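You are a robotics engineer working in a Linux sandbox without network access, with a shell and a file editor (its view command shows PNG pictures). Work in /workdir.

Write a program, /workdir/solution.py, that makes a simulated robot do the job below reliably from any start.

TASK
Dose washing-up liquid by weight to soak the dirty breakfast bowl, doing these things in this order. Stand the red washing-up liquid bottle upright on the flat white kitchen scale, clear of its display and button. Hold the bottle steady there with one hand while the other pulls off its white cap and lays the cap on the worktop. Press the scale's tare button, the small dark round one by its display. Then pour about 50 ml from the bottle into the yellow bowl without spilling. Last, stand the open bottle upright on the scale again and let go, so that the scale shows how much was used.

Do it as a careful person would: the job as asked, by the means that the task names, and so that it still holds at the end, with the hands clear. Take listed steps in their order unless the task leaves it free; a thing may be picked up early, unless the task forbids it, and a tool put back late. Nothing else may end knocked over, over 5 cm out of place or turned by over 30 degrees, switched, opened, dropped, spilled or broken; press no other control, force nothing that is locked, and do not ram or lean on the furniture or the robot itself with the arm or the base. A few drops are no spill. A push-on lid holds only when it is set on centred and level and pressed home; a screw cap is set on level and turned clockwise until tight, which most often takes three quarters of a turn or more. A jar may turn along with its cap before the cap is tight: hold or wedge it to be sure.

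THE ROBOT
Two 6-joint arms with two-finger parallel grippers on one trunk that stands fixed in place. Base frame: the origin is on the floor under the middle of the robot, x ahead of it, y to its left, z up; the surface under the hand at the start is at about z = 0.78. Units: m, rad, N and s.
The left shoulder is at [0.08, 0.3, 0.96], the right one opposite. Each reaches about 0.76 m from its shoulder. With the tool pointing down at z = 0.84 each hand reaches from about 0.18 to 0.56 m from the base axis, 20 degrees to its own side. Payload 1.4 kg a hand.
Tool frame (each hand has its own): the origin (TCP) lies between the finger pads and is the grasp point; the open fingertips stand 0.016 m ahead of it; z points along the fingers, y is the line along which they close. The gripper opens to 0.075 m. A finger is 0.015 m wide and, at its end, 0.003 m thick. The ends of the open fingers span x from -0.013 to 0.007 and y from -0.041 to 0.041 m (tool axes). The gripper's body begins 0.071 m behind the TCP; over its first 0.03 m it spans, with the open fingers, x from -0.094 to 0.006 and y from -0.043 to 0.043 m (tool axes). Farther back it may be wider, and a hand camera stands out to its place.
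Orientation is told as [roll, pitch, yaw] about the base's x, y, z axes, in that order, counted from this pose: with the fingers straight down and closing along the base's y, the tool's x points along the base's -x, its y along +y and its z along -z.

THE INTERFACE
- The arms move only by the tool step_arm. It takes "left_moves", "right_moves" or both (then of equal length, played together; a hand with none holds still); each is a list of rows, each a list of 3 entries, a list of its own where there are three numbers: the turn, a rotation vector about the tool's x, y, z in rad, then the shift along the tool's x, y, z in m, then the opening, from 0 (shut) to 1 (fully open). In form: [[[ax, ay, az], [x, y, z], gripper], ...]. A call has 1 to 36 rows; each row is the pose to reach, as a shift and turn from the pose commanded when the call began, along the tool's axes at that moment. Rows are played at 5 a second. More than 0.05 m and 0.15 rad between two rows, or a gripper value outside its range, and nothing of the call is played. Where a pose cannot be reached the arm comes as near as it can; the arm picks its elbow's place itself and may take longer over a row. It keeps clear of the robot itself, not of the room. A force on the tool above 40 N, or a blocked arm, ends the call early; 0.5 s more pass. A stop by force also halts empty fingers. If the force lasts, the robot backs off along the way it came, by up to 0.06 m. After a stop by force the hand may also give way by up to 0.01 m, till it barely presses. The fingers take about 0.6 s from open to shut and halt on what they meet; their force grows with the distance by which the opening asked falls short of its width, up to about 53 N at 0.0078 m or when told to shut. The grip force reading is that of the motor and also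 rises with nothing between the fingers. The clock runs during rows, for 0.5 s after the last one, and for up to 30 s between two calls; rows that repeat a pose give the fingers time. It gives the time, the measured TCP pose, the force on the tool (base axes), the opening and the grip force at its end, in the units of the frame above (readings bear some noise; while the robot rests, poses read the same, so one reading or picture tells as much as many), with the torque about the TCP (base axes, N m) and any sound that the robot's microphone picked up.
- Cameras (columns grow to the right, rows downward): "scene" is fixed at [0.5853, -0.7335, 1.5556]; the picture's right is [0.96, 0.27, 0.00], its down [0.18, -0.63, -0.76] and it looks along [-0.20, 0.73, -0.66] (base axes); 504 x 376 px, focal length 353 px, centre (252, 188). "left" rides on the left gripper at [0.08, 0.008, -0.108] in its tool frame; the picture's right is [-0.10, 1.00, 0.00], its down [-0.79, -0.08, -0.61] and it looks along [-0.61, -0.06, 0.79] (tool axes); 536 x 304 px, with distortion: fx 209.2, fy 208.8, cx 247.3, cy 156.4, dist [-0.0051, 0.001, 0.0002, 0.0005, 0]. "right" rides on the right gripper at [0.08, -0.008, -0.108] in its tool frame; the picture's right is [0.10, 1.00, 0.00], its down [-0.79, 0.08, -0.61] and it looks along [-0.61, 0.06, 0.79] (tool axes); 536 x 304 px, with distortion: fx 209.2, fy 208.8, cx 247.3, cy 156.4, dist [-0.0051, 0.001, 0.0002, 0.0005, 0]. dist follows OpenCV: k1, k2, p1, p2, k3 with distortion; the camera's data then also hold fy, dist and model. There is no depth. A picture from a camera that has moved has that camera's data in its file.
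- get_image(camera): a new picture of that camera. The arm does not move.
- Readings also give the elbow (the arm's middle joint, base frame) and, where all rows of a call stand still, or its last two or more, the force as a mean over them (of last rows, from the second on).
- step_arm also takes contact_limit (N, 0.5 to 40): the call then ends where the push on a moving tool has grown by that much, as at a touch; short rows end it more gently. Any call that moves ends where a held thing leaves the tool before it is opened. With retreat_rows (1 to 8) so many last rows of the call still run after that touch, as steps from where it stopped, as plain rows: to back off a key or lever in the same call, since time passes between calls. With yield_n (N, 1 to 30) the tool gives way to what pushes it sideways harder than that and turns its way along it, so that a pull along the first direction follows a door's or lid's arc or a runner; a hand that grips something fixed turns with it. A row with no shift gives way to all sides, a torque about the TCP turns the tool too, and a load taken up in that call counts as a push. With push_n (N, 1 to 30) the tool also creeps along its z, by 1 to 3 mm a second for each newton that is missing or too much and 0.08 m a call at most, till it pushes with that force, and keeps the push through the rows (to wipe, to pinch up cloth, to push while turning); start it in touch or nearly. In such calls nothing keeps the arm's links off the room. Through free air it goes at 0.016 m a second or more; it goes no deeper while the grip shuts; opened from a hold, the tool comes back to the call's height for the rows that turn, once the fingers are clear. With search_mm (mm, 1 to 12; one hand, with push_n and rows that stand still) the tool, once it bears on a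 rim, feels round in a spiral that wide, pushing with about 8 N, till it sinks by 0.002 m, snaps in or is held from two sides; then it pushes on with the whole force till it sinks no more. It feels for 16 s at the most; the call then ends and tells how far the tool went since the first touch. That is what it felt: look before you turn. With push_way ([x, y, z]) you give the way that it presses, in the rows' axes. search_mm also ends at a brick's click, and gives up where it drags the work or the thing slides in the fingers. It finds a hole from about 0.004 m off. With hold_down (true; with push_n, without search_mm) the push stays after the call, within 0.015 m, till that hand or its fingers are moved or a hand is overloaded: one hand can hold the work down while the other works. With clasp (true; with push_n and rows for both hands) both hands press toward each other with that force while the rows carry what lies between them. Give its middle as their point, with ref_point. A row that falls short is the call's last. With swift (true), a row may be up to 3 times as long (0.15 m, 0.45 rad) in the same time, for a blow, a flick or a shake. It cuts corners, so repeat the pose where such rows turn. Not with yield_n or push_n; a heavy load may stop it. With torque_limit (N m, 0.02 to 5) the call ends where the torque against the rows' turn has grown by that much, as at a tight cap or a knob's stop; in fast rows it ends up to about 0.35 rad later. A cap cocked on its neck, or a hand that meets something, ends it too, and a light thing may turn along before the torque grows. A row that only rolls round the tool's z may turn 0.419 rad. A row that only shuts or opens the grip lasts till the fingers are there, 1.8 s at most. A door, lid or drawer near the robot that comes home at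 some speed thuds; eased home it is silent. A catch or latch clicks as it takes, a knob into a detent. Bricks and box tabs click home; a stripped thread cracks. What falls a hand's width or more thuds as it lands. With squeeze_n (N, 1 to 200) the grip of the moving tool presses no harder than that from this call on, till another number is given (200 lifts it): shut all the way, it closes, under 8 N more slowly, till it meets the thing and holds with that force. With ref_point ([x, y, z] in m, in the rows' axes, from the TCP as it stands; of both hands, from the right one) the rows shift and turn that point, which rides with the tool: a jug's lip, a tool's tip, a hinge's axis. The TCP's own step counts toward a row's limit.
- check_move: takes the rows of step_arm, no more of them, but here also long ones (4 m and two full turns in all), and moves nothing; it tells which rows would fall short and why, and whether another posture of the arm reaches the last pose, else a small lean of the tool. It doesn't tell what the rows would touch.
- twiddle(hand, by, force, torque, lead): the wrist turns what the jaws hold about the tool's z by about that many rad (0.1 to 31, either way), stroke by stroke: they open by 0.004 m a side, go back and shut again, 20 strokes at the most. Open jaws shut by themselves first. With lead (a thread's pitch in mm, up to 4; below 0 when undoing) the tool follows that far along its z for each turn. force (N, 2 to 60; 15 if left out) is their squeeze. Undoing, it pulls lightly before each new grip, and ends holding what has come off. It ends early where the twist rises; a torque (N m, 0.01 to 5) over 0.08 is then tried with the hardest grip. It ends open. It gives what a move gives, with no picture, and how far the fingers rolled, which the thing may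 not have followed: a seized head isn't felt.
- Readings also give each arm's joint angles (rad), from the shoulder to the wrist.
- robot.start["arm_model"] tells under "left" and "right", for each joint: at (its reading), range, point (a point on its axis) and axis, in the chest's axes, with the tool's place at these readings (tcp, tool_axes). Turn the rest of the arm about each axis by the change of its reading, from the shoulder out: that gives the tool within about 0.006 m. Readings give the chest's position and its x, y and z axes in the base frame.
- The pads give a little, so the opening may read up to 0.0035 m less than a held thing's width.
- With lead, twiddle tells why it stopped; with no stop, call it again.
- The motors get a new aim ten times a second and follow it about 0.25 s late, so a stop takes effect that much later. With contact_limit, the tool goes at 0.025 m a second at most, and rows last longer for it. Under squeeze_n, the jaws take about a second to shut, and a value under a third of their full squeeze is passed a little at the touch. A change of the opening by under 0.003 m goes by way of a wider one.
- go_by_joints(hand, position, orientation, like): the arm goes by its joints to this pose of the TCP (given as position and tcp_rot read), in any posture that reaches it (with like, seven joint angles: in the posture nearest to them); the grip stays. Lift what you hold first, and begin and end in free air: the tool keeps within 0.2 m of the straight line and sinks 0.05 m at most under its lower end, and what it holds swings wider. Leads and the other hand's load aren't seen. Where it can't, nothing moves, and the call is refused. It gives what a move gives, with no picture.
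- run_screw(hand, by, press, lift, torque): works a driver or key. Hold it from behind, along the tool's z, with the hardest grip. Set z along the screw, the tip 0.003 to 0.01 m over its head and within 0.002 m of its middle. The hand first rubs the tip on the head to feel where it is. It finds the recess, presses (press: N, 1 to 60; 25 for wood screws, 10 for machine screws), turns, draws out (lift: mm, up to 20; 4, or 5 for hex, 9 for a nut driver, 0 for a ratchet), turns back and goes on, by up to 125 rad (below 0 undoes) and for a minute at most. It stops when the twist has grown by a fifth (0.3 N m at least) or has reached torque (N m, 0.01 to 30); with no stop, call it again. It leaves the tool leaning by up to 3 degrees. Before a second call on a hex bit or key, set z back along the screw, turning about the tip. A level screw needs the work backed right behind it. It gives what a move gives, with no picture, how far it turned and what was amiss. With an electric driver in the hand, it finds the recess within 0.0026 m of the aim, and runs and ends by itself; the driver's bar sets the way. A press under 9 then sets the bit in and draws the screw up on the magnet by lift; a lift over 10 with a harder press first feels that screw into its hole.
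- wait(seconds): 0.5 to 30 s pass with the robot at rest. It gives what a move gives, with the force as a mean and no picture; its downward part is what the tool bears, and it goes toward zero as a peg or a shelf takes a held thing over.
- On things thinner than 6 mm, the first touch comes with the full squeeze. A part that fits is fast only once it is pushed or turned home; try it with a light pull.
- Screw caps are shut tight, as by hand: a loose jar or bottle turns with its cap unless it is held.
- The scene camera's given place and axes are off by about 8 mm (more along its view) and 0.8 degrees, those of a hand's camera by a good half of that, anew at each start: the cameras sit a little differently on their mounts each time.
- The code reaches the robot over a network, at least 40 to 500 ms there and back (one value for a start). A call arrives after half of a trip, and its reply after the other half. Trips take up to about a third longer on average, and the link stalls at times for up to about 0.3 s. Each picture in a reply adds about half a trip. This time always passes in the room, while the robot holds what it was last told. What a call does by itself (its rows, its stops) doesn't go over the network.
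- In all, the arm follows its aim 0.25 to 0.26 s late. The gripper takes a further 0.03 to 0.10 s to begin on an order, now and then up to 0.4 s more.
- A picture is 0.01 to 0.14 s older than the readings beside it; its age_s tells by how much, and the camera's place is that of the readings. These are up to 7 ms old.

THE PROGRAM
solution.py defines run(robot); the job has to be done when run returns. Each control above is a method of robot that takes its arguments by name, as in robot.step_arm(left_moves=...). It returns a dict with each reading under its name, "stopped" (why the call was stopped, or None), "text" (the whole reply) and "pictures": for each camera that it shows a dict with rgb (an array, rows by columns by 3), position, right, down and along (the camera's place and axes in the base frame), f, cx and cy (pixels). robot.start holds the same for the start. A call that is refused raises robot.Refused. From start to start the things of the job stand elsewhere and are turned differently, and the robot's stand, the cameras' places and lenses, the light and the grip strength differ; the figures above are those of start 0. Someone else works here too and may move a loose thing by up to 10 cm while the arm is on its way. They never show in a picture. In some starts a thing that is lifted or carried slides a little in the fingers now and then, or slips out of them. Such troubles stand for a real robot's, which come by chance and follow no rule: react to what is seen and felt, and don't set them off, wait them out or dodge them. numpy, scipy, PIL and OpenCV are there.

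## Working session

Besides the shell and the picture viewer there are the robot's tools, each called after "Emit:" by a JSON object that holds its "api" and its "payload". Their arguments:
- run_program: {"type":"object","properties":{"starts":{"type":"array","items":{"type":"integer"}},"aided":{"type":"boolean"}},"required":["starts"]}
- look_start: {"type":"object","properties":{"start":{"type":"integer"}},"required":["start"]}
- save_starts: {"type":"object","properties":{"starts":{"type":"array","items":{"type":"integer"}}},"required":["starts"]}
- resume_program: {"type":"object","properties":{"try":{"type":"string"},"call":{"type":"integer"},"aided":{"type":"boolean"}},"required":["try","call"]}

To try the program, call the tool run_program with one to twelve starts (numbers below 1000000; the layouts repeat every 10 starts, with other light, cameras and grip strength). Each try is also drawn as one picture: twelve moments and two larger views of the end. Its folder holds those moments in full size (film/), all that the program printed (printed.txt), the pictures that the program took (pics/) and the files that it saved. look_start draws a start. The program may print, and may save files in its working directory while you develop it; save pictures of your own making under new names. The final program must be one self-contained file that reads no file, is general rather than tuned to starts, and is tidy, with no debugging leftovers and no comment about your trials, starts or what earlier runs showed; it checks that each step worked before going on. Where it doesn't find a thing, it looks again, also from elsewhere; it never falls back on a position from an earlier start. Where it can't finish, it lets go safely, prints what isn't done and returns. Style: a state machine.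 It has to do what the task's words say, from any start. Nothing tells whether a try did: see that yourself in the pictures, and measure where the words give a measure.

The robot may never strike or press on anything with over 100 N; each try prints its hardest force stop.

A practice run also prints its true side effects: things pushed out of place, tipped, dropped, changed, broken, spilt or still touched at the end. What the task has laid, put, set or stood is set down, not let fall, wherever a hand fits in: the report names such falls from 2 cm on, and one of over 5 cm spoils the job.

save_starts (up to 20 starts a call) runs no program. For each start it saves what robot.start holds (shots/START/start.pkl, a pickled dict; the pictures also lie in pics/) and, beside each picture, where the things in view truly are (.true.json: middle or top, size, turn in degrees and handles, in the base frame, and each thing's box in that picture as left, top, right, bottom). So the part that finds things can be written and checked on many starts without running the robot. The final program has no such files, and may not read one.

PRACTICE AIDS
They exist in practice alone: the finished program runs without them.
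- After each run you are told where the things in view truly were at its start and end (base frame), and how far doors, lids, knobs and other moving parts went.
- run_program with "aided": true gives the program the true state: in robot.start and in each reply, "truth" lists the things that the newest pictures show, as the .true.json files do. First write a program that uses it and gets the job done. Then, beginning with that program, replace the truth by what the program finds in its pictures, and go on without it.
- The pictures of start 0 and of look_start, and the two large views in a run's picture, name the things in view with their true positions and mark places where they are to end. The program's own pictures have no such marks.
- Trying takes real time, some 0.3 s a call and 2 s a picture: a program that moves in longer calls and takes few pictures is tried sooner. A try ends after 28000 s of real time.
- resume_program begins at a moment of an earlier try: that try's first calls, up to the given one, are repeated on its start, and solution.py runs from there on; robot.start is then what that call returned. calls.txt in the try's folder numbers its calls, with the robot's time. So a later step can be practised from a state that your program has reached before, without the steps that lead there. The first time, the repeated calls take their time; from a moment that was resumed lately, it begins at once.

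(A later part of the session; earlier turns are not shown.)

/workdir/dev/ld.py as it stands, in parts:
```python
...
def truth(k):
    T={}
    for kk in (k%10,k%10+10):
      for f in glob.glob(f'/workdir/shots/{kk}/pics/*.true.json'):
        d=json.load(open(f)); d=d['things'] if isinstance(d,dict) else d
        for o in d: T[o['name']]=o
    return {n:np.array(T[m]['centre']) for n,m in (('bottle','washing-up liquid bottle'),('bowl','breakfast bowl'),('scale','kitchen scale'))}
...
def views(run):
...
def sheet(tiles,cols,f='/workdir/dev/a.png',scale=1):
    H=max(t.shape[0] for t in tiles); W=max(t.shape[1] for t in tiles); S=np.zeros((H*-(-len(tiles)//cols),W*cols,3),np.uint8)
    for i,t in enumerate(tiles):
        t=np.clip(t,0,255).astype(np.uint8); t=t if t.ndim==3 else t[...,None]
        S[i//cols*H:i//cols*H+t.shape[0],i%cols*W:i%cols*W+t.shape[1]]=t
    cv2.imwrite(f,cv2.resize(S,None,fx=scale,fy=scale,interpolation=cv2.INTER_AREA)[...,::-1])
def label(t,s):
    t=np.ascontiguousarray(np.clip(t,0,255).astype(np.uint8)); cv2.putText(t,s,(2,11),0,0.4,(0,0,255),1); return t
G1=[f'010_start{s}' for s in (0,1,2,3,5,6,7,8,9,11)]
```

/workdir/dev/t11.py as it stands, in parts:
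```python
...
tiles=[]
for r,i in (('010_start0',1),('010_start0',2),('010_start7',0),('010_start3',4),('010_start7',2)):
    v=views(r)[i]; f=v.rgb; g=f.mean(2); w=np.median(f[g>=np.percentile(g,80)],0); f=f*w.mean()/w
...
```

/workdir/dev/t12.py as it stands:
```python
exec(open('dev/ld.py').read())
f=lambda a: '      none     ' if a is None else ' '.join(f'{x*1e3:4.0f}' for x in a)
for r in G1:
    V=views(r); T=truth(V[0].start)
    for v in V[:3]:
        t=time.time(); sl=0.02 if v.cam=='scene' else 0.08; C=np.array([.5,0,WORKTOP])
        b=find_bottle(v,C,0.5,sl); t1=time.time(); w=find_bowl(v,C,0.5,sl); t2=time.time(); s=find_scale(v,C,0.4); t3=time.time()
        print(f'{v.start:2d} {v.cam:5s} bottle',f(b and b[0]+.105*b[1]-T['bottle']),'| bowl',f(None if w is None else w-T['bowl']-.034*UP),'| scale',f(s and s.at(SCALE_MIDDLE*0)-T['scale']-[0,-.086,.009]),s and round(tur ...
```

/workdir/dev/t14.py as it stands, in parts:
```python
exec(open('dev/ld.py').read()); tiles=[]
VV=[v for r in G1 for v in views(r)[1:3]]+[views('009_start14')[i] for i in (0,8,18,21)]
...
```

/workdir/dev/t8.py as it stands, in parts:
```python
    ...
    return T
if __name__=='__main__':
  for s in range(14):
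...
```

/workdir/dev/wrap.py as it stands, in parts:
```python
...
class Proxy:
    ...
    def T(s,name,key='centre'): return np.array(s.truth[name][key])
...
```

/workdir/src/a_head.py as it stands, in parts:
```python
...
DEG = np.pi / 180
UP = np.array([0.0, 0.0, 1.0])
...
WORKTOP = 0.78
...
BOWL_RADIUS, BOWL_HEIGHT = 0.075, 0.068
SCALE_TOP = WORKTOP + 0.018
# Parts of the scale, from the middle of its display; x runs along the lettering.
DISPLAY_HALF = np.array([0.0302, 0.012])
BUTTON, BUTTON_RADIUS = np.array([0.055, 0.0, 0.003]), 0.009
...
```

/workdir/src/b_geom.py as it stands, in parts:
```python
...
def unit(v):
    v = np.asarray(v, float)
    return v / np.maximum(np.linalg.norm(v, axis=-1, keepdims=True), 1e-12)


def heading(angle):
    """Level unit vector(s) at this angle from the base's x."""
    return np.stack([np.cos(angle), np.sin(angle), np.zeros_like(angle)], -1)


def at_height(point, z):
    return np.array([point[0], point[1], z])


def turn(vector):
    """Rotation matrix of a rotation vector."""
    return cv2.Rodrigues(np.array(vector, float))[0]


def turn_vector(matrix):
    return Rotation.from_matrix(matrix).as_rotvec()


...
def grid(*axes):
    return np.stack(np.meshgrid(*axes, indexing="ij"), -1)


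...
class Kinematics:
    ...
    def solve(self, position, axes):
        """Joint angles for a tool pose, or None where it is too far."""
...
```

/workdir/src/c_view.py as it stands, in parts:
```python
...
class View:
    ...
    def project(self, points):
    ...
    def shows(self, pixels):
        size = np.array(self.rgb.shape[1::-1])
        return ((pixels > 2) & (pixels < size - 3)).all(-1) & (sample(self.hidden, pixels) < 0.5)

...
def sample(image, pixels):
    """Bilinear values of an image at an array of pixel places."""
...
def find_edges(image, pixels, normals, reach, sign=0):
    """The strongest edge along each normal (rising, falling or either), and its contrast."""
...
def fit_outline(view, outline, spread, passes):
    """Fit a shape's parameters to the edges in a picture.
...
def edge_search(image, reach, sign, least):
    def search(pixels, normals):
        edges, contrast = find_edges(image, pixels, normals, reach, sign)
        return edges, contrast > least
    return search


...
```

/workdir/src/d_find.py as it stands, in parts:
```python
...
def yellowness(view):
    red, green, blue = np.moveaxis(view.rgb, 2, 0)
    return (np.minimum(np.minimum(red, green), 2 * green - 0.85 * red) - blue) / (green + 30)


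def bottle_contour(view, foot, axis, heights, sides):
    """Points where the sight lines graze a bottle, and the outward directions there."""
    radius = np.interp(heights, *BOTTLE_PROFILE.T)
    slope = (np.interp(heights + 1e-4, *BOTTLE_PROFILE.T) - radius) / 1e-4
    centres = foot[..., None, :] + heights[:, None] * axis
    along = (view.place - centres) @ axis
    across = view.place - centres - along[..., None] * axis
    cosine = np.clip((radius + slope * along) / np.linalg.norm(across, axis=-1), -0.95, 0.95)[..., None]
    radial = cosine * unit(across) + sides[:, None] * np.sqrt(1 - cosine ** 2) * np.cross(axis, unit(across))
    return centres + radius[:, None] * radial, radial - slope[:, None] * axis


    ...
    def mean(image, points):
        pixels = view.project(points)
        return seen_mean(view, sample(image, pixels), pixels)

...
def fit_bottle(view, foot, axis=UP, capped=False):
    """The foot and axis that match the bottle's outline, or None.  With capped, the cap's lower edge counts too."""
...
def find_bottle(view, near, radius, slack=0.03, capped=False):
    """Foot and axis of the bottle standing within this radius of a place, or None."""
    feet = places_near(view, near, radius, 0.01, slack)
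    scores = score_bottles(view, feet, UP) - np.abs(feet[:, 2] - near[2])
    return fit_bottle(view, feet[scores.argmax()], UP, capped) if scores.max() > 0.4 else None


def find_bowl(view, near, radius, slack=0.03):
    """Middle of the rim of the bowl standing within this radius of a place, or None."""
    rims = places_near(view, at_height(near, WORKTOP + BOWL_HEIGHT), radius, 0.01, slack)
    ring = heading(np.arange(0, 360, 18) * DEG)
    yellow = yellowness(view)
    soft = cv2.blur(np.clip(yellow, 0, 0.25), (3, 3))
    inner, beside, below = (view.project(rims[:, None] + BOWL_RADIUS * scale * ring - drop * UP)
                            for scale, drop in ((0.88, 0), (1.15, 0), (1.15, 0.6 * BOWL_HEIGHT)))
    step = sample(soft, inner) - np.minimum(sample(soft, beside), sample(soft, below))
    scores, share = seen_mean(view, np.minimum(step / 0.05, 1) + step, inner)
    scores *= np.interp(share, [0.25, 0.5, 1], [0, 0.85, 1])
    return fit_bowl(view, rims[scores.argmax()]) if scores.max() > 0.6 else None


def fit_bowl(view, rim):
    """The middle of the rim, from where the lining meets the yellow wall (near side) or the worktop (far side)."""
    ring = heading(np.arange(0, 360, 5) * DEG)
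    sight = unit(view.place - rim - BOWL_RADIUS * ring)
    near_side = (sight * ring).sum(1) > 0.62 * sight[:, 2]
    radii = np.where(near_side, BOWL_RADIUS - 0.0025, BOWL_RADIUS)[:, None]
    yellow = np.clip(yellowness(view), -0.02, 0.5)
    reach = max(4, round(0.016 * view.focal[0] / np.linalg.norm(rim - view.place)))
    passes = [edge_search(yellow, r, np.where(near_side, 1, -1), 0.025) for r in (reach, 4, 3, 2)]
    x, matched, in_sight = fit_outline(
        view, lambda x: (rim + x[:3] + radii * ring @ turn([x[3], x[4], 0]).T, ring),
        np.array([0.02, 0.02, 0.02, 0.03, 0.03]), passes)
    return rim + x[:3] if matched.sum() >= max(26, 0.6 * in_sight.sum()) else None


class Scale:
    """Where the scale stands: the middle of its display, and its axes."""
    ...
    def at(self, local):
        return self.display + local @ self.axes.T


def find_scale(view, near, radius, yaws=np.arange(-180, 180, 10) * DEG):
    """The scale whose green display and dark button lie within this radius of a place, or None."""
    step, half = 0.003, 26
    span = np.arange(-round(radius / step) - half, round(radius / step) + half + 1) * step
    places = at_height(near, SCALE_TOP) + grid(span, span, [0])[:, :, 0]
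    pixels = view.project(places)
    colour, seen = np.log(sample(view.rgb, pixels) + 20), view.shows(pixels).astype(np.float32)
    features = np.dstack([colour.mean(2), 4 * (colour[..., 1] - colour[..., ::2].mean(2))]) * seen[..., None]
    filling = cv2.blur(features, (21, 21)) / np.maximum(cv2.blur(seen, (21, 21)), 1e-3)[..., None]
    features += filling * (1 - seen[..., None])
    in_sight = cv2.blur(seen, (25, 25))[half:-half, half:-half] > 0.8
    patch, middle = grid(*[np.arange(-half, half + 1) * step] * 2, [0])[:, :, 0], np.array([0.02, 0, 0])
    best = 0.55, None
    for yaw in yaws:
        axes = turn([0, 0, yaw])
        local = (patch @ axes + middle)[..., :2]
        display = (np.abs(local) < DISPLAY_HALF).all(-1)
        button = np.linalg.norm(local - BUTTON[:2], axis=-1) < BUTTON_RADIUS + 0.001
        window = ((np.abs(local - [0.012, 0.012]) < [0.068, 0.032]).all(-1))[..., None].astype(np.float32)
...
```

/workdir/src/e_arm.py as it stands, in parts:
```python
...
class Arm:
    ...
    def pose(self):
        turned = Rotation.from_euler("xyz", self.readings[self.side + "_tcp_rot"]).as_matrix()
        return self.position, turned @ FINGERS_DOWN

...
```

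View /workdir/dev/a.png

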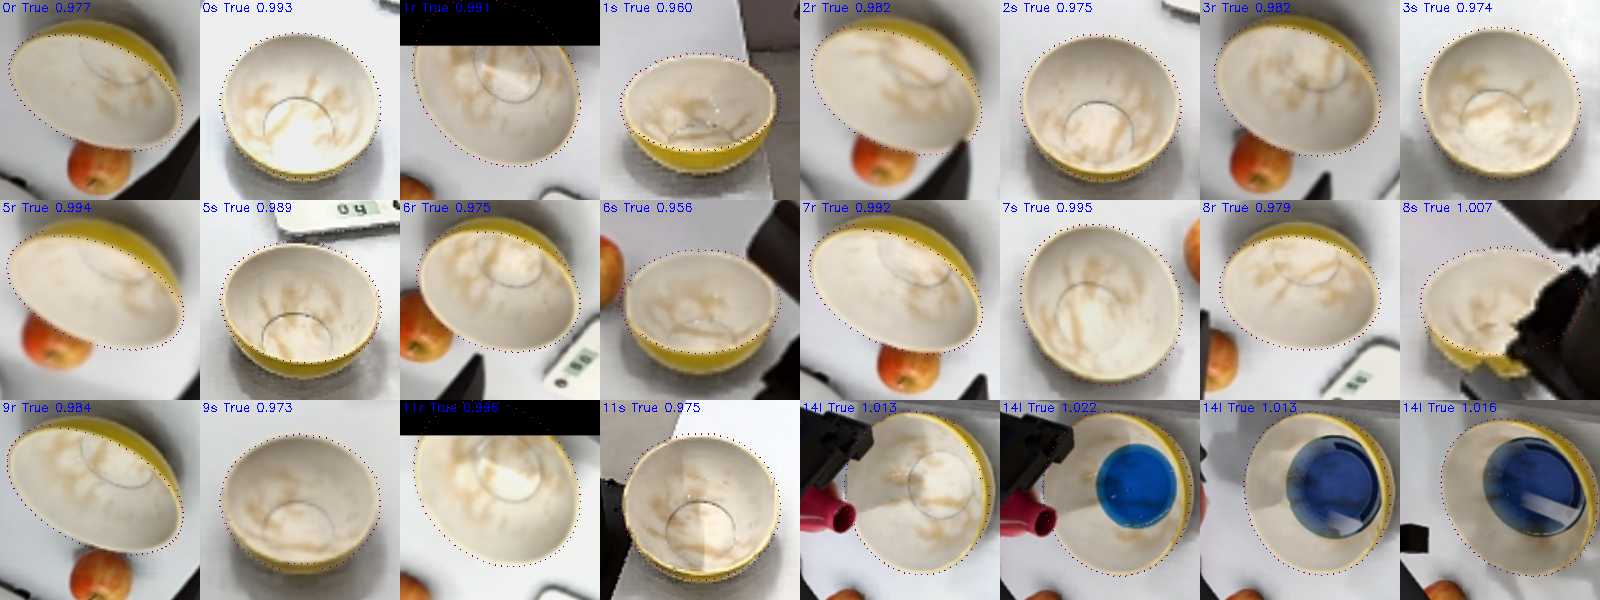

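```bash
cd /workdir && cat >> src/d_find.py <<'EOF'

def fit_panel(view, scale):
    """The scale's place from the outlines of its display and button in a close picture, or None."""
    shares = np.linspace(-0.85, 0.85, 9)
    sides = np.array([(1, 0), (-1, 0), (0, 1), (0, -1)])
    border = np.array([[*(side + share * side[::-1]) * DISPLAY_HALF, 0] for side in sides for share in shares])
    ring = heading(np.arange(0, 360, 15) * DEG)
    facing = ring @ scale.axes.T @ (view.place - scale.at(BUTTON)) > 0
    points = np.vstack([border, BUTTON + BUTTON_RADIUS * ring - facing[:, None] * BUTTON[2] * UP])
    outward = np.vstack([np.c_[np.repeat(sides, len(shares), axis=0), np.zeros(len(border))], ring])
    on_button = np.arange(len(points)) >= len(border)

    grey = view.rgb[..., ::2].mean(2)
    backdrop = np.percentile(sample(grey, view.project(scale.at(0.8 * border))), 60)
    unlettered = np.maximum(grey, backdrop)

    def search_within(reach):
        def search(pixels, normals):
            frame, frame_contrast = find_edges(unlettered, pixels, normals, reach, 1)
            disc, disc_contrast = find_edges(grey, pixels, normals, reach, 1)
            return np.where(on_button[:, None], disc, frame), np.where(on_button, disc_contrast > 25, frame_contrast > 5)
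        return search

    def placed(x):
        return Scale(scale.display + x[:3], turn(x[3:]) @ scale.axes)

    x, matched, _ = fit_outline(view, lambda x: (placed(x).at(points), outward @ placed(x).axes.T),
                                np.array([0.01, 0.01, 0.01, 0.03, 0.03, 0.1]),
                                [search_within(reach) for reach in (7, 5, 3, 2)])
    fit_panel.q = matched[on_button].sum(), matched[~on_button].sum()
    return placed(x) if matched[on_button].sum() >= 12 and matched[~on_button].sum() >= 12 else None

EOF
cat > dev/t15.py <<'EOF'
exec(open('dev/ld.py').read())
f=lambda a,k=1e3: '      none     ' if a is None else ' '.join(f'{x*k:5.1f}' for x in a)
def marks(v,T):
    M={}
    b=find_bottle(v,at_height(T['bottle'],WORKTOP),0.12,0.08); w=find_bowl(v,T['bowl'],0.12,0.08); D=T['scale']+[0,-.086,.009]; s=find_scale(v,D,0.13,np.arange(-15,16,5)*DEG)
    if b and fit_bottle.q[1]>44: M['bottle']=(b[0]+.105*b[1],T['bottle'])
    if w is not None: M['bowl']=(w,T['bowl']+.034*UP)
    if s and find_scale.score>0.66:
        if np.linalg.norm(s.display-v.place)<0.35:
            s2=fit_panel(v,s); s=s2 or s; v.q=fit_panel.q,(turn_vector(s.axes)/DEG).round(1)
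        M['scale']=(s.at(BUTTON/2),D+BUTTON/2)
    return M
def corrected(v,x,mode):
    p,R=v.tool; K=KIN[v.cam]
    if mode=='tcp': p2,R2=p,R@turn(x)
    else:
        p2,R2=K.pose(K.solve(p,R)+np.r_[0,0,0,x])
        if mode=='jointrot': p2=p
    return lambda P: p2+(P-p)@R@R2.T
if __name__=='__main__':
  out=[]
  for r in G1:
    V=views(r); T=truth(V[0].start)
    for a,b in((V[0],V[4]),(V[1],V[3])):
        Ma,Mb=marks(a,T),marks(b,T); key='bottle' if a.cam=='left' else 'scale'
        line=f'{a.start:2d} {a.cam[0]} {len(Ma)}{len(Mb)} '
        for mode in('tcp','jointrot','joint'):
            def res(x,v,M): C=corrected(v,x,mode); return np.r_[np.concatenate([unit(C(m)-C(v.place))-unit(t-C(v.place)) for m,t in M.values()]+[[0]]),x*0.1]
            x=least_squares(res,np.zeros(3),args=(a,Ma)).x
            line+=f'| {f(x,1/DEG)} fit {np.linalg.norm(res(x,a,Ma)[:-3])/DEG:.1f} test {np.linalg.norm(res(x,b,Mb)[:-3])/DEG:.1f} '+(f(corrected(b,x,mode)(Mb[key][0])-Mb[key][1]) if key in Mb else ' '*17)
        out.append(line+(f' raw {f(Mb[key][0]-Mb[key][1])}' if key in Mb else '')+str(getattr(b,'q','')).replace('np.int64','').replace('array',''))
  print('\n'.join(out[::2]+out[1::2]))
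EOF
python3 dev/t15.py
```

```text
 0 l 11 |  -2.3   2.4  -1.4 fit 0.0 test 3.7                  |   2.4   2.3  -1.4 fit 0.0 test 2.6                  |   1.9   2.2  -1.0 fit 0.0 test 3.2                  
 1 l 22 |   1.2   0.3  -2.6 fit 0.4 test 2.9                  |   0.3  -1.2  -2.6 fit 0.4 test 1.8                  |   0.1  -0.7  -2.8 fit 0.2 test 1.8                  
 2 l 31 |  -2.9  -0.9  -1.1 fit 0.7 test 2.7                  |  -0.9   2.9  -1.1 fit 0.7 test 0.9                  |  -0.5   2.2  -1.0 fit 0.7 test 0.6                  
 3 l 32 |  -0.1   4.1  -0.3 fit 0.4 test 7.2                  |   4.1   0.1  -0.3 fit 0.4 test 1.9                  |   2.7   0.3   0.1 fit 0.4 test 3.2                  
 5 l 10 |   0.9  -1.2   0.5 fit 0.0 test 0.0                  |  -1.1  -0.9   0.5 fit 0.0 test 0.0                  |  -0.9  -0.8   0.3 fit 0.0 test 0.0                  
 6 l 21 |  -4.3   1.6   1.0 fit 0.1 test 3.5                  |   1.6   4.3   1.0 fit 0.1 test 0.7                  |   1.0   3.0   1.7 fit 0.6 test 0.5                  
 7 l 20 |  -0.1  -3.2   1.5 fit 0.3 test 0.0                  |  -3.2   0.1   1.5 fit 0.3 test 0.0                  |  -2.5  -0.1   1.8 fit 0.4 test 0.0                  
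 8 l 32 |  -0.3   1.7   0.7 fit 0.2 test 2.3                  |   1.7   0.4   0.7 fit 0.2 test 0.7                  |   1.1   0.3   0.9 fit 0.5 test 1.0                  
 9 l 22 |  -0.4   0.6  -3.6 fit 0.1 test 2.1                  |   0.6   0.4  -3.6 fit 0.1 test 1.7                  |   0.5   0.6  -3.6 fit 0.1 test 2.0                  
11 l 22 |   0.9   0.1  -3.2 fit 0.5 test 2.7                  |   0.0  -0.9  -3.2 fit 0.5 test 1.7                  |  -0.0  -0.4  -3.4 fit 0.3 test 1.8                  
 0 r 21 |   0.1   4.4   2.8 fit 0.2 test 3.6   4.9  11.6  10.4|   4.4   0.1   2.8 fit 0.2 test 1.8   3.1   2.7   7.3|   3.3  -0.3   1.8 fit 0.2 test 0.5  -3.4  -0.1  -0.1 raw  12.6   2.4  12.7(((24), (27)), ([-0.9, -3.4,  0.7]))
 1 r 20 |  -1.6  -1.2   0.6 fit 0.0 test 0.0                  |  -1.2   1.6   0.6 fit 0.0 test 0.0                  |  -0.6   0.9   0.4 fit 0.2 test 0.0                  
 2 r 20 |  -0.8   1.3  -2.4 fit 0.1 test 0.0                  |   1.3   0.7  -2.4 fit 0.1 test 0.0                  |   0.9   0.7  -2.7 fit 0.1 test 0.0                  
 3 r 21 |   0.4   2.3  -0.1 fit 0.1 test 2.2  -1.7   6.6  10.3|   2.3  -0.4  -0.1 fit 0.1 test 1.4  -1.3   1.9   9.1|   1.6  -0.3  -0.5 fit 0.2 test 0.3  -3.8  -0.3   5.0 raw   3.2   4.2  11.8(((22), (32)), ([ 0.6, -1.9, -0.7]))
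 5 r 11 |  -1.8  -2.6  -2.6 fit 0.1 test 2.5                  |  -2.6   1.9  -2.5 fit 0.1 test 3.7                  |  -2.1   1.6  -1.1 fit 0.0 test 4.3                  
 6 r 21 |   2.0  -1.1  -0.7 fit 0.1 test 1.2                  |  -1.2  -2.0  -0.7 fit 0.1 test 2.4                  |  -0.8  -1.2  -0.5 fit 0.0 test 3.0                  
 7 r 30 |  -0.1  -1.7   0.3 fit 0.2 test 0.0                  |  -1.7   0.1   0.3 fit 0.2 test 0.0                  |  -1.1   0.1   0.4 fit 0.3 test 0.0                  
 8 r 20 |   5.4   5.0   1.7 fit 0.3 test 0.0                  |   5.2  -5.3   1.9 fit 0.3 test 0.0                  |   3.5  -3.8   1.5 fit 0.4 test 0.0                  
 9 r 21 |  -0.4   1.1   1.0 fit 0.0 test 1.8   1.8   4.7   7.3|   1.1   0.4   1.0 fit 0.0 test 1.3   0.5   2.7   6.1|   0.8   0.2   0.8 fit 0.1 test 0.8  -1.2   2.7   4.6 raw   3.2   1.4   7.3(((24), (36)), ([-0. , -1.2, -0.2]))
11 r 30 |  -1.2  -1.5   0.1 fit 0.4 test 0.0                  |  -1.5   1.2   0.1 fit 0.4 test 0.0                  |  -0.9   0.9   0.2 fit 0.4 test 0.0                  
```

```bash
cd /workdir && sed -i 's/fit_bottle.q\[1\]>44/fit_bottle.q[1]>30/' dev/t15.py && sed -i 's/\[half:-half, half:-half\] > 0.8/[half:-half, half:-half] > 0.55/' src/d_find.py && sed -i "s/for mode in('tcp','jointrot','joint')/for mode in('jointrot','joint')/" dev/t15.py && python3 dev/t15.py
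```

```text
 0 l 22 |   3.1   0.6  -3.3 fit 0.1 test 1.2  -3.8   4.2  -1.9|   2.2   0.8  -2.7 fit 0.3 test 2.4  -9.9   3.1  -5.5 raw   6.8   9.4   3.0
 1 l 23 |   0.3  -1.2  -2.6 fit 0.4 test 2.3  -0.4 -11.0  -3.7|   0.1  -0.7  -2.8 fit 0.2 test 2.5  -2.0 -12.7  -4.0 raw  -1.0  -5.6  -7.5
 2 l 32 |  -0.9   2.9  -1.1 fit 0.7 test 1.1   5.6   1.3  -1.0|  -0.5   2.2  -1.0 fit 0.7 test 1.1   3.9   3.4  -2.7 raw   9.5  -7.4   6.7
 3 l 33 |   4.1   0.1  -0.3 fit 0.4 test 2.3  -9.0   6.0  -3.1|   2.7   0.3   0.1 fit 0.4 test 3.8 -13.6   4.3  -5.6 raw   1.0  14.3  -0.2
 5 l 21 |  -2.5   2.3   4.4 fit 0.2 test 2.5   3.4  11.1  -9.3|  -1.7   1.0   3.8 fit 0.2 test 2.7   8.7  12.2  -6.3 raw  -6.1  -3.4  -6.0
 6 l 22 |   1.6   4.3   1.0 fit 0.1 test 1.1   2.5   3.8   2.3|   1.0   3.0   1.7 fit 0.6 test 1.1   0.5   7.0  -0.0 raw  10.3  -6.6  14.7
 7 l 21 |  -3.2   0.1   1.5 fit 0.3 test 0.4   4.3  -7.8  -7.0|  -2.5  -0.1   1.8 fit 0.4 test 1.1  11.1  -3.3  -5.2 raw  -4.6 -15.3  -6.6
 8 l 33 |   1.7   0.4   0.7 fit 0.2 test 1.0  -6.7   3.6   0.2|   1.1   0.3   0.9 fit 0.5 test 1.3  -8.1   3.3  -0.6 raw  -2.6   5.8   2.2
 9 l 23 |   0.6   0.4  -3.6 fit 0.1 test 2.0  -2.9   6.6  -2.9|   0.5   0.6  -3.6 fit 0.1 test 2.4  -5.9   6.0  -4.4 raw   1.0   7.7  -0.8
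11 l 23 |   0.0  -0.9  -3.2 fit 0.5 test 2.2  -4.8  -6.2  -2.6|  -0.0  -0.4  -3.4 fit 0.3 test 2.5  -6.8  -7.8  -3.1 raw  -4.7  -1.4  -5.4
 0 r 21 |   4.4   0.1   2.8 fit 0.2 test 1.8   3.1   2.7   7.3|   3.3  -0.3   1.8 fit 0.2 test 0.5  -3.4  -0.1  -0.1 raw  12.6   2.4  12.7(((24), (27)), ([-0.9, -3.4,  0.7]))
 1 r 30 |  -1.0   1.4   0.2 fit 0.3 test 0.0                  |  -0.6   1.0   0.3 fit 0.3 test 0.0                  
 2 r 20 |   1.3   0.7  -2.4 fit 0.1 test 0.0                  |   0.9   0.7  -2.7 fit 0.1 test 0.0                  
 3 r 31 |   2.3  -0.2   0.0 fit 0.2 test 1.5  -1.3   2.3   9.2|   1.5  -0.3  -0.2 fit 0.3 test 0.5  -3.6   0.4   5.4 raw   3.2   4.2  11.8(((22), (32)), ([ 0.6, -1.9, -0.7]))
 5 r 11 |  -2.6   1.9  -2.5 fit 0.1 test 3.7                  |  -2.1   1.6  -1.1 fit 0.0 test 4.3                  
 6 r 21 |  -1.2  -2.0  -0.7 fit 0.1 test 2.4                  |  -0.8  -1.2  -0.5 fit 0.0 test 3.0                  
 7 r 30 |  -1.7   0.1   0.3 fit 0.2 test 0.0                  |  -1.1   0.1   0.4 fit 0.3 test 0.0                  
 8 r 30 |   5.1  -4.3   3.2 fit 0.6 test 0.0                  |   3.6  -3.7   2.7 fit 0.8 test 0.0                  
 9 r 21 |   1.1   0.4   1.0 fit 0.0 test 1.3   0.5   2.7   6.1|   0.8   0.2   0.8 fit 0.1 test 0.8  -1.2   2.7   4.6 raw   3.2   1.4   7.3(((24), (36)), ([-0. , -1.2, -0.2]))
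11 r 30 |  -1.5   1.2   0.1 fit 0.4 test 0.0                  |  -0.9   0.9   0.2 fit 0.4 test 0.0                  
```

```bash
cd /workdir
cat >> src/d_find.py <<'EOF'

def pool_volume(view, rim):
    """Millilitres in the bowl, from the radius of the blue pool; None where the pool cannot be made out."""
    def seen_over_rim(points):
        crossing = points + (view.place - points) * (rim[2] - points[..., 2:]) / (view.place[2] - points[..., 2:])
        return np.linalg.norm(crossing - rim, axis=-1) < BOWL_RADIUS - 0.007

    step, level = 0.001, rim - 0.052 * UP
    places = level + grid(*[np.arange(-0.06, 0.06, step)] * 2, [0])[:, :, 0]
    pixels = view.project(places)
    blueness = (view.rgb[..., 2] - view.rgb[..., 0]) / (view.rgb[..., 2] + view.rgb[..., 0] + 60)
    blue = (sample(blueness, pixels) > 0.05) & seen_over_rim(places)
    blue = cv2.morphologyEx(blue.astype(np.uint8), cv2.MORPH_OPEN, np.ones((5, 5), np.uint8))
    floor = np.linalg.norm(places - level, axis=-1) < 0.03
    if (view.shows(pixels) & seen_over_rim(places))[floor].mean() < 0.6:
        return None
    if not blue.any():
        return 0.0
    hull = cv2.convexHull(places[blue > 0][:, :2].astype(np.float32))
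    radius, centre = np.sqrt(cv2.contourArea(hull) / np.pi), places[blue > 0].mean(0)
    pool_volume.q = radius, 0, 0
    if radius > 0.028:
        ring = heading(np.arange(0, 360, 6) * DEG)
        least = np.where(seen_over_rim(centre + (radius + 0.001) * ring), 12, np.inf)
        passes = [edge_search(view.rgb[..., 0].copy(), reach, 1, least) for reach in (7, 4, 3, 2)]
        x, matched, _ = fit_outline(view, lambda x: (centre + [x[0], x[1], 0] + (radius + x[2]) * ring, ring),
                                    np.full(3, 0.01), passes)
        if matched.sum() < 24:
            return None
        pool_volume.q = radius, radius + x[2], matched.sum()
        radius += x[2]
    return float(np.interp(radius, *POOL_VOLUMES.T))

EOF
sed -i 's/^SCALE_TOP = /POOL_VOLUMES = np.array([(0, 0), (0.02, 4), (0.034, 18), (0.06, 110)])\nSCALE_TOP = /' src/a_head.py
cat > dev/t16.py <<'EOF'
exec(open('dev/ld.py').read())
G={'009_start14':{117:0,119:1,121:4,123:9,125:18,127:30,129:39,131:44,133:51,135:56,137:62,139:66,141:70,143:75,145:80,147:87,149:94,151:101,153:101},'008_start14':{148:0,150:1,152:24,154:42,156:57,158:57,168:57,170:58},'007_start14':{132:31}}
for r,g in G.items():
    for v in views(r):
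        if v.n in g:
            t=time.time(); rim=find_bowl(v,truth(14)['bowl'],0.12,0.08); pool_volume.q=(0,0,0); V=pool_volume(v,rim); print(v.n,g[v.n],V and round(V,1),np.array(pool_volume.q),rim,round(np.linalg.norm(rim-v.place),4),round(time.time()-t,2))
EOF
python3 dev/t16.py
```

```text
117 0 0.0 [0 0 0] [ 0.4474 -0.1886  0.8534] 0.297 0.03Traceback (most recent call last):
  File "/workdir/dev/t16.py", line 6, in <module>
    t=time.time(); rim=find_bowl(v,truth(14)['bowl'],0.12,0.08); pool_volume.q=(0,0,0); V=pool_volume(v,rim); print(v.n,g[v.n],V and round(V,1),np.array(pool_volume.q),rim,round(np.linalg.norm(rim-v.place),4),round(time.time()-t,2))
                                                                                          ~~~~~~~~~~~^^^^^^^
  File "/workdir/src/d_find.py", line 208, in pool_volume
    step, level = 0.001, rim - 0.052 * UP
                         ~~~~^~~~~~~~~~~~
TypeError: unsupported operand type(s) for -: 'NoneType' and 'float'
```

```bash
cd /workdir && cat > dev/t17.py <<'EOF'
exec(open('dev/ld.py').read()); V=views('009_start14'); t=[]
for i in (0,1,8):
    v=V[i]; t+=[cv2.resize(a[30:190,260:420],None,fx=2,fy=2) for a in (v.rgb,100+yellowness(v)*1000)]
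    print(v.rgb[100,450],v.rgb[270,420],v.rgb[140,330],v.d['pictures']['left']['rgb'][[100,270,140],[450,420,330]].tolist())
sheet(t,6,scale=0.8)
EOF
python3 dev/t17.py
```

```text
[191.     192.8036 197.8311] [235.7333 235.7333 234.8089] [208.     201.3516 189.5111] [[191, 203, 214], [241, 254, 254], [208, 212, 205]]
[176.     175.7922 177.4606] [224.     223.4805 217.7925] [193.     184.2078 171.1867] [[176, 188, 198], [224, 239, 243], [193, 197, 191]]
[175.     173.7632 175.2532] [220.     219.5395 214.7975] [187.     178.4342 165.3671] [[175, 186, 195], [220, 235, 239], [187, 191, 184]]
```

View /workdir/dev/a.png

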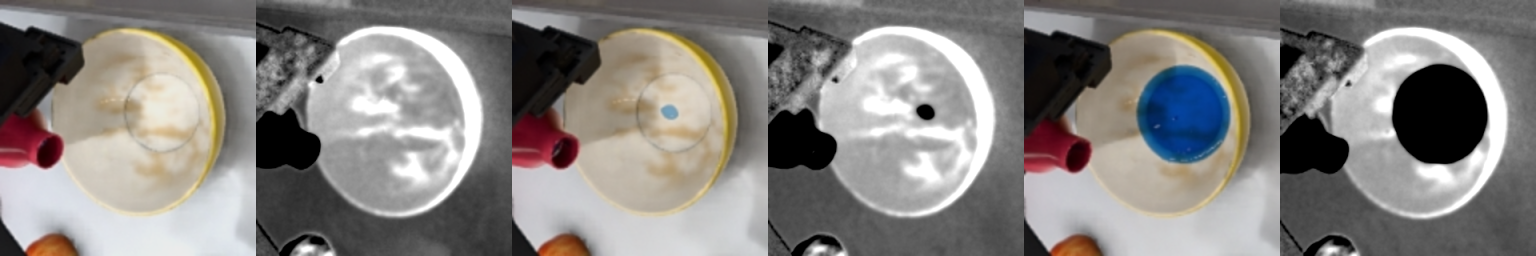

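```bash
cd /workdir && cat > dev/t17.py <<'EOF'
exec(open('dev/ld.py').read()); t=[]
for v in (views('009_start14')[18],views('010_start11')[1],views('010_start3')[1],views('010_start0')[2]):
    rim=find_bowl(v,truth(v.start)['bowl'],0.12,0.08); x=fit_outline.dbg[3]; print(x)
    a0=np.arctan2(*(v.place-rim)[1::-1]); ring=heading(a0+np.arange(-180,180,.5)*DEG)@turn([x[3],x[4],0]).T
    px=v.project(rim+np.arange(.06,.09,.0002)[:,None,None]*ring); sight=unit(v.place-rim-.075*ring); k=(sight*ring).sum(1)/sight[:,2]
    for im in (v.rgb,60+yellowness(v)[...,None].repeat(3,2)*700):
        a=label(sample(im,px),''); a[75,::3]=(255,0,0); a[50,::6]=(255,0,0)
        for i in range(0,720,60): cv2.putText(a,f'{k[i]:.1f}',(i,146),0,.35,(0,0,255))
        t.append(a)
sheet(t,2)
EOF
python3 dev/t17.py
```

```text
[ 0.0115 -0.0151 -0.0095 -0.0236 -0.096   0.009 ]
[-0.003   0.0009 -0.0012 -0.024  -0.0207  0.006 ]
[ 0.0214  0.0056 -0.0176 -0.0039 -0.0357 -0.0094]
[-0.0053  0.0177 -0.024  -0.0171 -0.0029 -0.019 ]
```

View /workdir/dev/a.png

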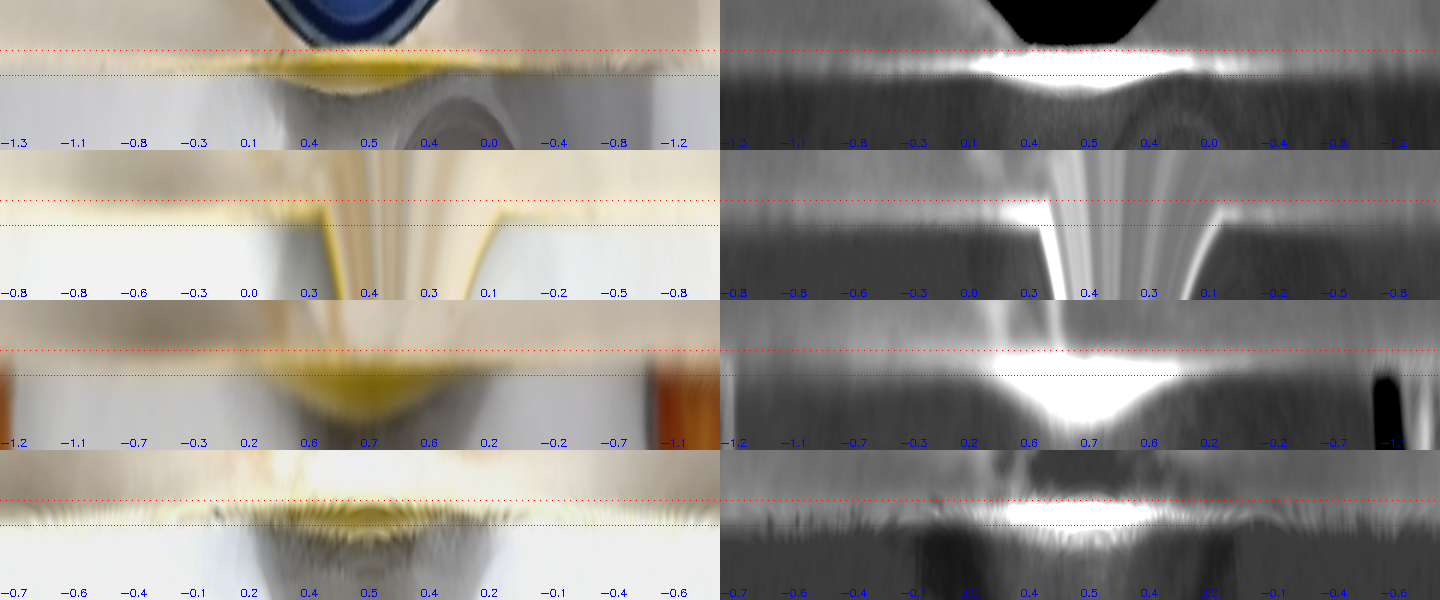

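```bash
cd /workdir && sed -i 's/> 0.62 \* sight\[:, 2\]/> 0.15 * sight[:, 2]/; s/BOWL_RADIUS - 0.0025, BOWL_RADIUS/BOWL_RADIUS - 0.004, BOWL_RADIUS/' src/d_find.py && python3 dev/t16.py; python3 dev/t12.py | cut -c1-8,31-53 | paste - - -
```

```text
117 0 0.0 [0 0 0] [ 0.4471 -0.1881  0.8532] 0.2967 0.03
119 1 1.3 [0.0064 0.     0.    ] [ 0.4506 -0.1901  0.8498] 0.3017 0.04
121 4 3.7 [0.0184 0.     0.    ] [ 0.4472 -0.1882  0.8532] 0.2967 0.03
123 9 9.6 [0.0256 0.     0.    ] [ 0.4473 -0.188   0.8533] 0.2964 0.03
125 18 22.2 [ 0.0354  0.0352 59.    ] [ 0.4472 -0.1879  0.8535] 0.2961 0.04
127 30 35.7 [ 0.0391  0.039  50.    ] [ 0.4473 -0.1881  0.8533] 0.2964 0.04
129 39 43.4 [ 0.0411  0.0412 47.    ] [ 0.447  -0.1877  0.854 ] 0.2955 0.04
131 44 49.0 [ 0.0427  0.0428 46.    ] [ 0.4472 -0.1877  0.8537] 0.2957 0.04
133 51 50.2 [ 0.0432  0.0431 47.    ] [ 0.4474 -0.1881  0.8534] 0.296 0.04
135 56 49.2 [ 0.0432  0.0428 46.    ] [ 0.4473 -0.188   0.8533] 0.296 0.04
137 62 63.2 [ 0.0465  0.0468 44.    ] [ 0.4475 -0.1882  0.8533] 0.2961 0.04
139 66 70.8 [ 0.0456  0.0489 42.    ] [ 0.4476 -0.1882  0.8529] 0.2964 0.04
141 70 77.5 [ 0.0497  0.0508 41.    ] [ 0.4476 -0.1883  0.8534] 0.296 0.04
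143 75 80.0 [ 0.0503  0.0515 41.    ] [ 0.4477 -0.1884  0.8534] 0.296 0.04
 0 left  | bowl       none     	 0 right  | bowl   14   18   26	 0 scene | bowl   -6   -1    4 
 1 left  | bowl  -17    9   -7 	 1 right | bowl   -2   -8    2 	 1 scene | bowl  -18   25   33 
 2 left  | bowl  -41   16   24 	 2 right | bowl    1   -8    4 	 2 scene | bowl   -2  -17   14 
 3 left  | bowl    3   11   35 	 3 right | bowl    3    5   11 	 3 scene | bowl  -13    1   33 
 5 left  | bowl       none     	 5 right  | bowl   -9  -24  -11	 5 scene | bowl   -6    1    9 
 6 left  | bowl       none     	 6 right  | bowl  -14    4   -1	 6 scene | bowl  -12   42   18 
 7 left  | bowl  -23   48    2 	 7 right | bowl   -7   -4   -4 	 7 scene | bowl   -9   -8   -1 
 8 left  | bowl       none     	 8 right | bowl   -0   35   24 	 8 scene | bowl   11    4    0 
 9 left  | bowl  -36   -2    3 	 9 right  | bowl    1    3   11	 9 scene | bowl  -30  -14   29 
11 left  | bowl  -23   11   -6 	11 right | bowl   -3   -9   -1 	11 scene | bowl    9  -10   15 Traceback (most recent call last):
  File "/workdir/dev/t16.py", line 6, in <module>
    t=time.time(); rim=find_bowl(v,truth(14)['bowl'],0.12,0.08); pool_volume.q=(0,0,0); V=pool_volume(v,rim); print(v.n,g[v.n],V and round(V,1),np.array(pool_volume.q),rim,round(np.linalg.norm(rim-v.place),4),round(time.time()-t,2))
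                                                                                          ~~~~~~~~~~~^^^^^^^
  File "/workdir/src/d_find.py", line 208, in pool_volume
    step, level = 0.001, rim - 0.052 * UP
                         ~~~~^~~~~~~~~~~~
TypeError: unsupported operand type(s) for -: 'NoneType' and 'float'
```

```bash
cd /workdir && python3 - <<'EOF'
s=open('/workdir/src/d_find.py').read()
s=s.replace('''def bottle_contour(''','''def blueness(view):
    red, _, blue = np.moveaxis(view.rgb, 2, 0)
    return (blue - red) / (blue + red + 60)


def bottle_contour(''',1)
s=s.replace('''    blueness = (view.rgb[..., 2] - view.rgb[..., 0]) / (view.rgb[..., 2] + view.rgb[..., 0] + 60)
''','').replace("sample(blueness, pixels)","sample(blueness(view), pixels)")
s=s.replace('''    yellow = yellowness(view)
    soft = cv2.blur(np.clip(yellow, 0, 0.25), (3, 3))
''','''    soft = cv2.blur(np.clip(np.maximum(yellowness(view), blueness(view) - 0.08), -0.03, 0.25), (3, 3))
''').replace("np.minimum(step / 0.05, 1) + step","np.clip(step / 0.05, -0.3, 1) + step").replace("if scores.max() > 0.6 else None","if scores.max() > 0.55 else None").replace("    return fit_bowl(view, rims","    find_bowl.q = scores.max()\n    return fit_bowl(view, rims")
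open('/workdir/src/d_find.py','w').write(s)
EOF
sed -i 's/round(time.time()-t,2))/round(find_bowl.q,2))/' dev/t16.py; python3 dev/t16.py | tail -n +13; cat > dev/t17.py <<'EOF'
exec(open('dev/ld.py').read()); t=[]
for r,ns in (('009_start14',(127,129,131,133,135,137,139,141)),('008_start14',(154,156,158,170))):
  for v in views(r):
    if v.n in ns: t.append(label(cv2.resize(v.rgb[60:140,320:400],None,fx=3.3,fy=3.3,interpolation=cv2.INTER_CUBIC),str(v.n)))
sheet(t,6)
EOF
python3 dev/t17.py
```

```text
Traceback (most recent call last):
  File "/workdir/dev/t16.py", line 6, in <module>
    t=time.time(); rim=find_bowl(v,truth(14)['bowl'],0.12,0.08); pool_volume.q=(0,0,0); V=pool_volume(v,rim); print(v.n,g[v.n],V and round(V,1),np.array(pool_volume.q),rim,round(np.linalg.norm(rim-v.place),4),round(find_bowl.q,2))
                                                                                          ~~~~~~~~~~~^^^^^^^
  File "/workdir/src/d_find.py", line 213, in pool_volume
    step, level = 0.001, rim - 0.052 * UP
                         ~~~~^~~~~~~~~~~~
TypeError: unsupported operand type(s) for -: 'NoneType' and 'float'
```

View /workdir/dev/a.png

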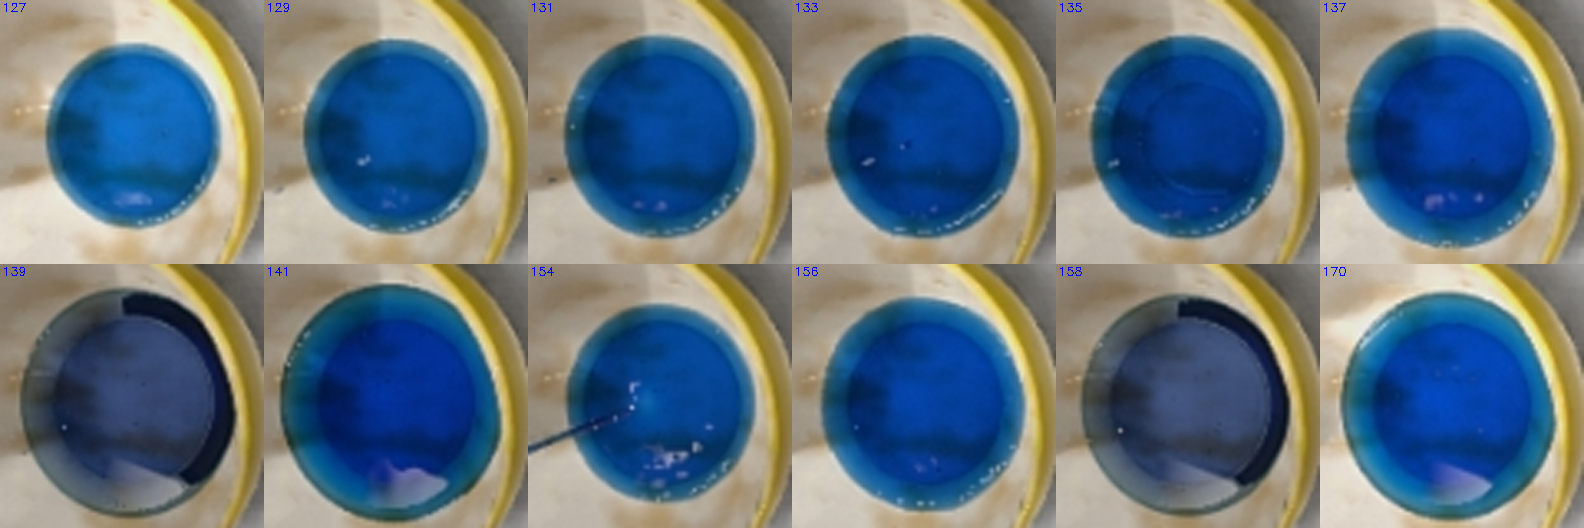

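```bash
cd /workdir && cat > dev/t17.py <<'EOF'
exec(open('dev/ld.py').read()); t=[]
for v in views('009_start14')[:20:2]:
    fit_outline.dbg=None; r=find_bowl(v,truth(14)['bowl'],0.12,0.08); print(v.n,r,round(find_bowl.q,2),fit_outline.dbg and (fit_outline.dbg[3],fit_outline.dbg[2].sum(),v.shows(fit_outline.dbg[0]).sum()))
v=views('009_start14')[12]; sheet([v.rgb*(1-0.5*v.hidden[...,None])+60*v.hidden[...,None]],1)
EOF
python3 dev/t17.py
```

```text
117 [ 0.4471 -0.1881  0.8532] 1.1 (array([-0.0089,  0.0049,  0.0052, -0.0212, -0.094 ,  0.0077]), np.int64(63), np.int64(68))
121 None 1.02 (array([-0.0026,  0.0044,  0.0103, -0.0413, -0.0016,  0.0041]), np.int64(44), np.int64(72))
125 [ 0.46   -0.1949  0.8422] 1.04 (array([-0.006 ,  0.0081,  0.0092, -0.0848, -0.0557,  0.0111]), np.int64(53), np.int64(72))
129 [ 0.4472 -0.1878  0.8537] 1.08 (array([-0.0088,  0.0052,  0.0057, -0.0207, -0.0916,  0.0093]), np.int64(60), np.int64(68))
133 [ 0.4473 -0.188   0.8535] 1.05 (array([-0.0087,  0.005 ,  0.0055, -0.0212, -0.0896,  0.0067]), np.int64(59), np.int64(68))
137 [ 0.4475 -0.1882  0.8533] 1.06 (array([-0.0085,  0.0048,  0.0053, -0.0198, -0.0882,  0.0049]), np.int64(60), np.int64(68))
141 [ 0.4476 -0.1881  0.8534] 1.11 (array([-0.0084,  0.0049,  0.0054, -0.013 , -0.091 ,  0.0056]), np.int64(59), np.int64(67))
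145 [ 0.4475 -0.1881  0.8537] 1.1 (array([-0.0085,  0.0049,  0.0057, -0.0076, -0.0965,  0.0072]), np.int64(59), np.int64(67))
149 [ 0.4477 -0.1882  0.8534] 1.08 (array([-0.0083,  0.0048,  0.0054, -0.0099, -0.0927,  0.0078]), np.int64(59), np.int64(67))
153 [ 0.4475 -0.1876  0.8541] 1.09 (array([-0.0085,  0.0054,  0.0061, -0.0211, -0.0856,  0.0091]), np.int64(72), np.int64(72))
```

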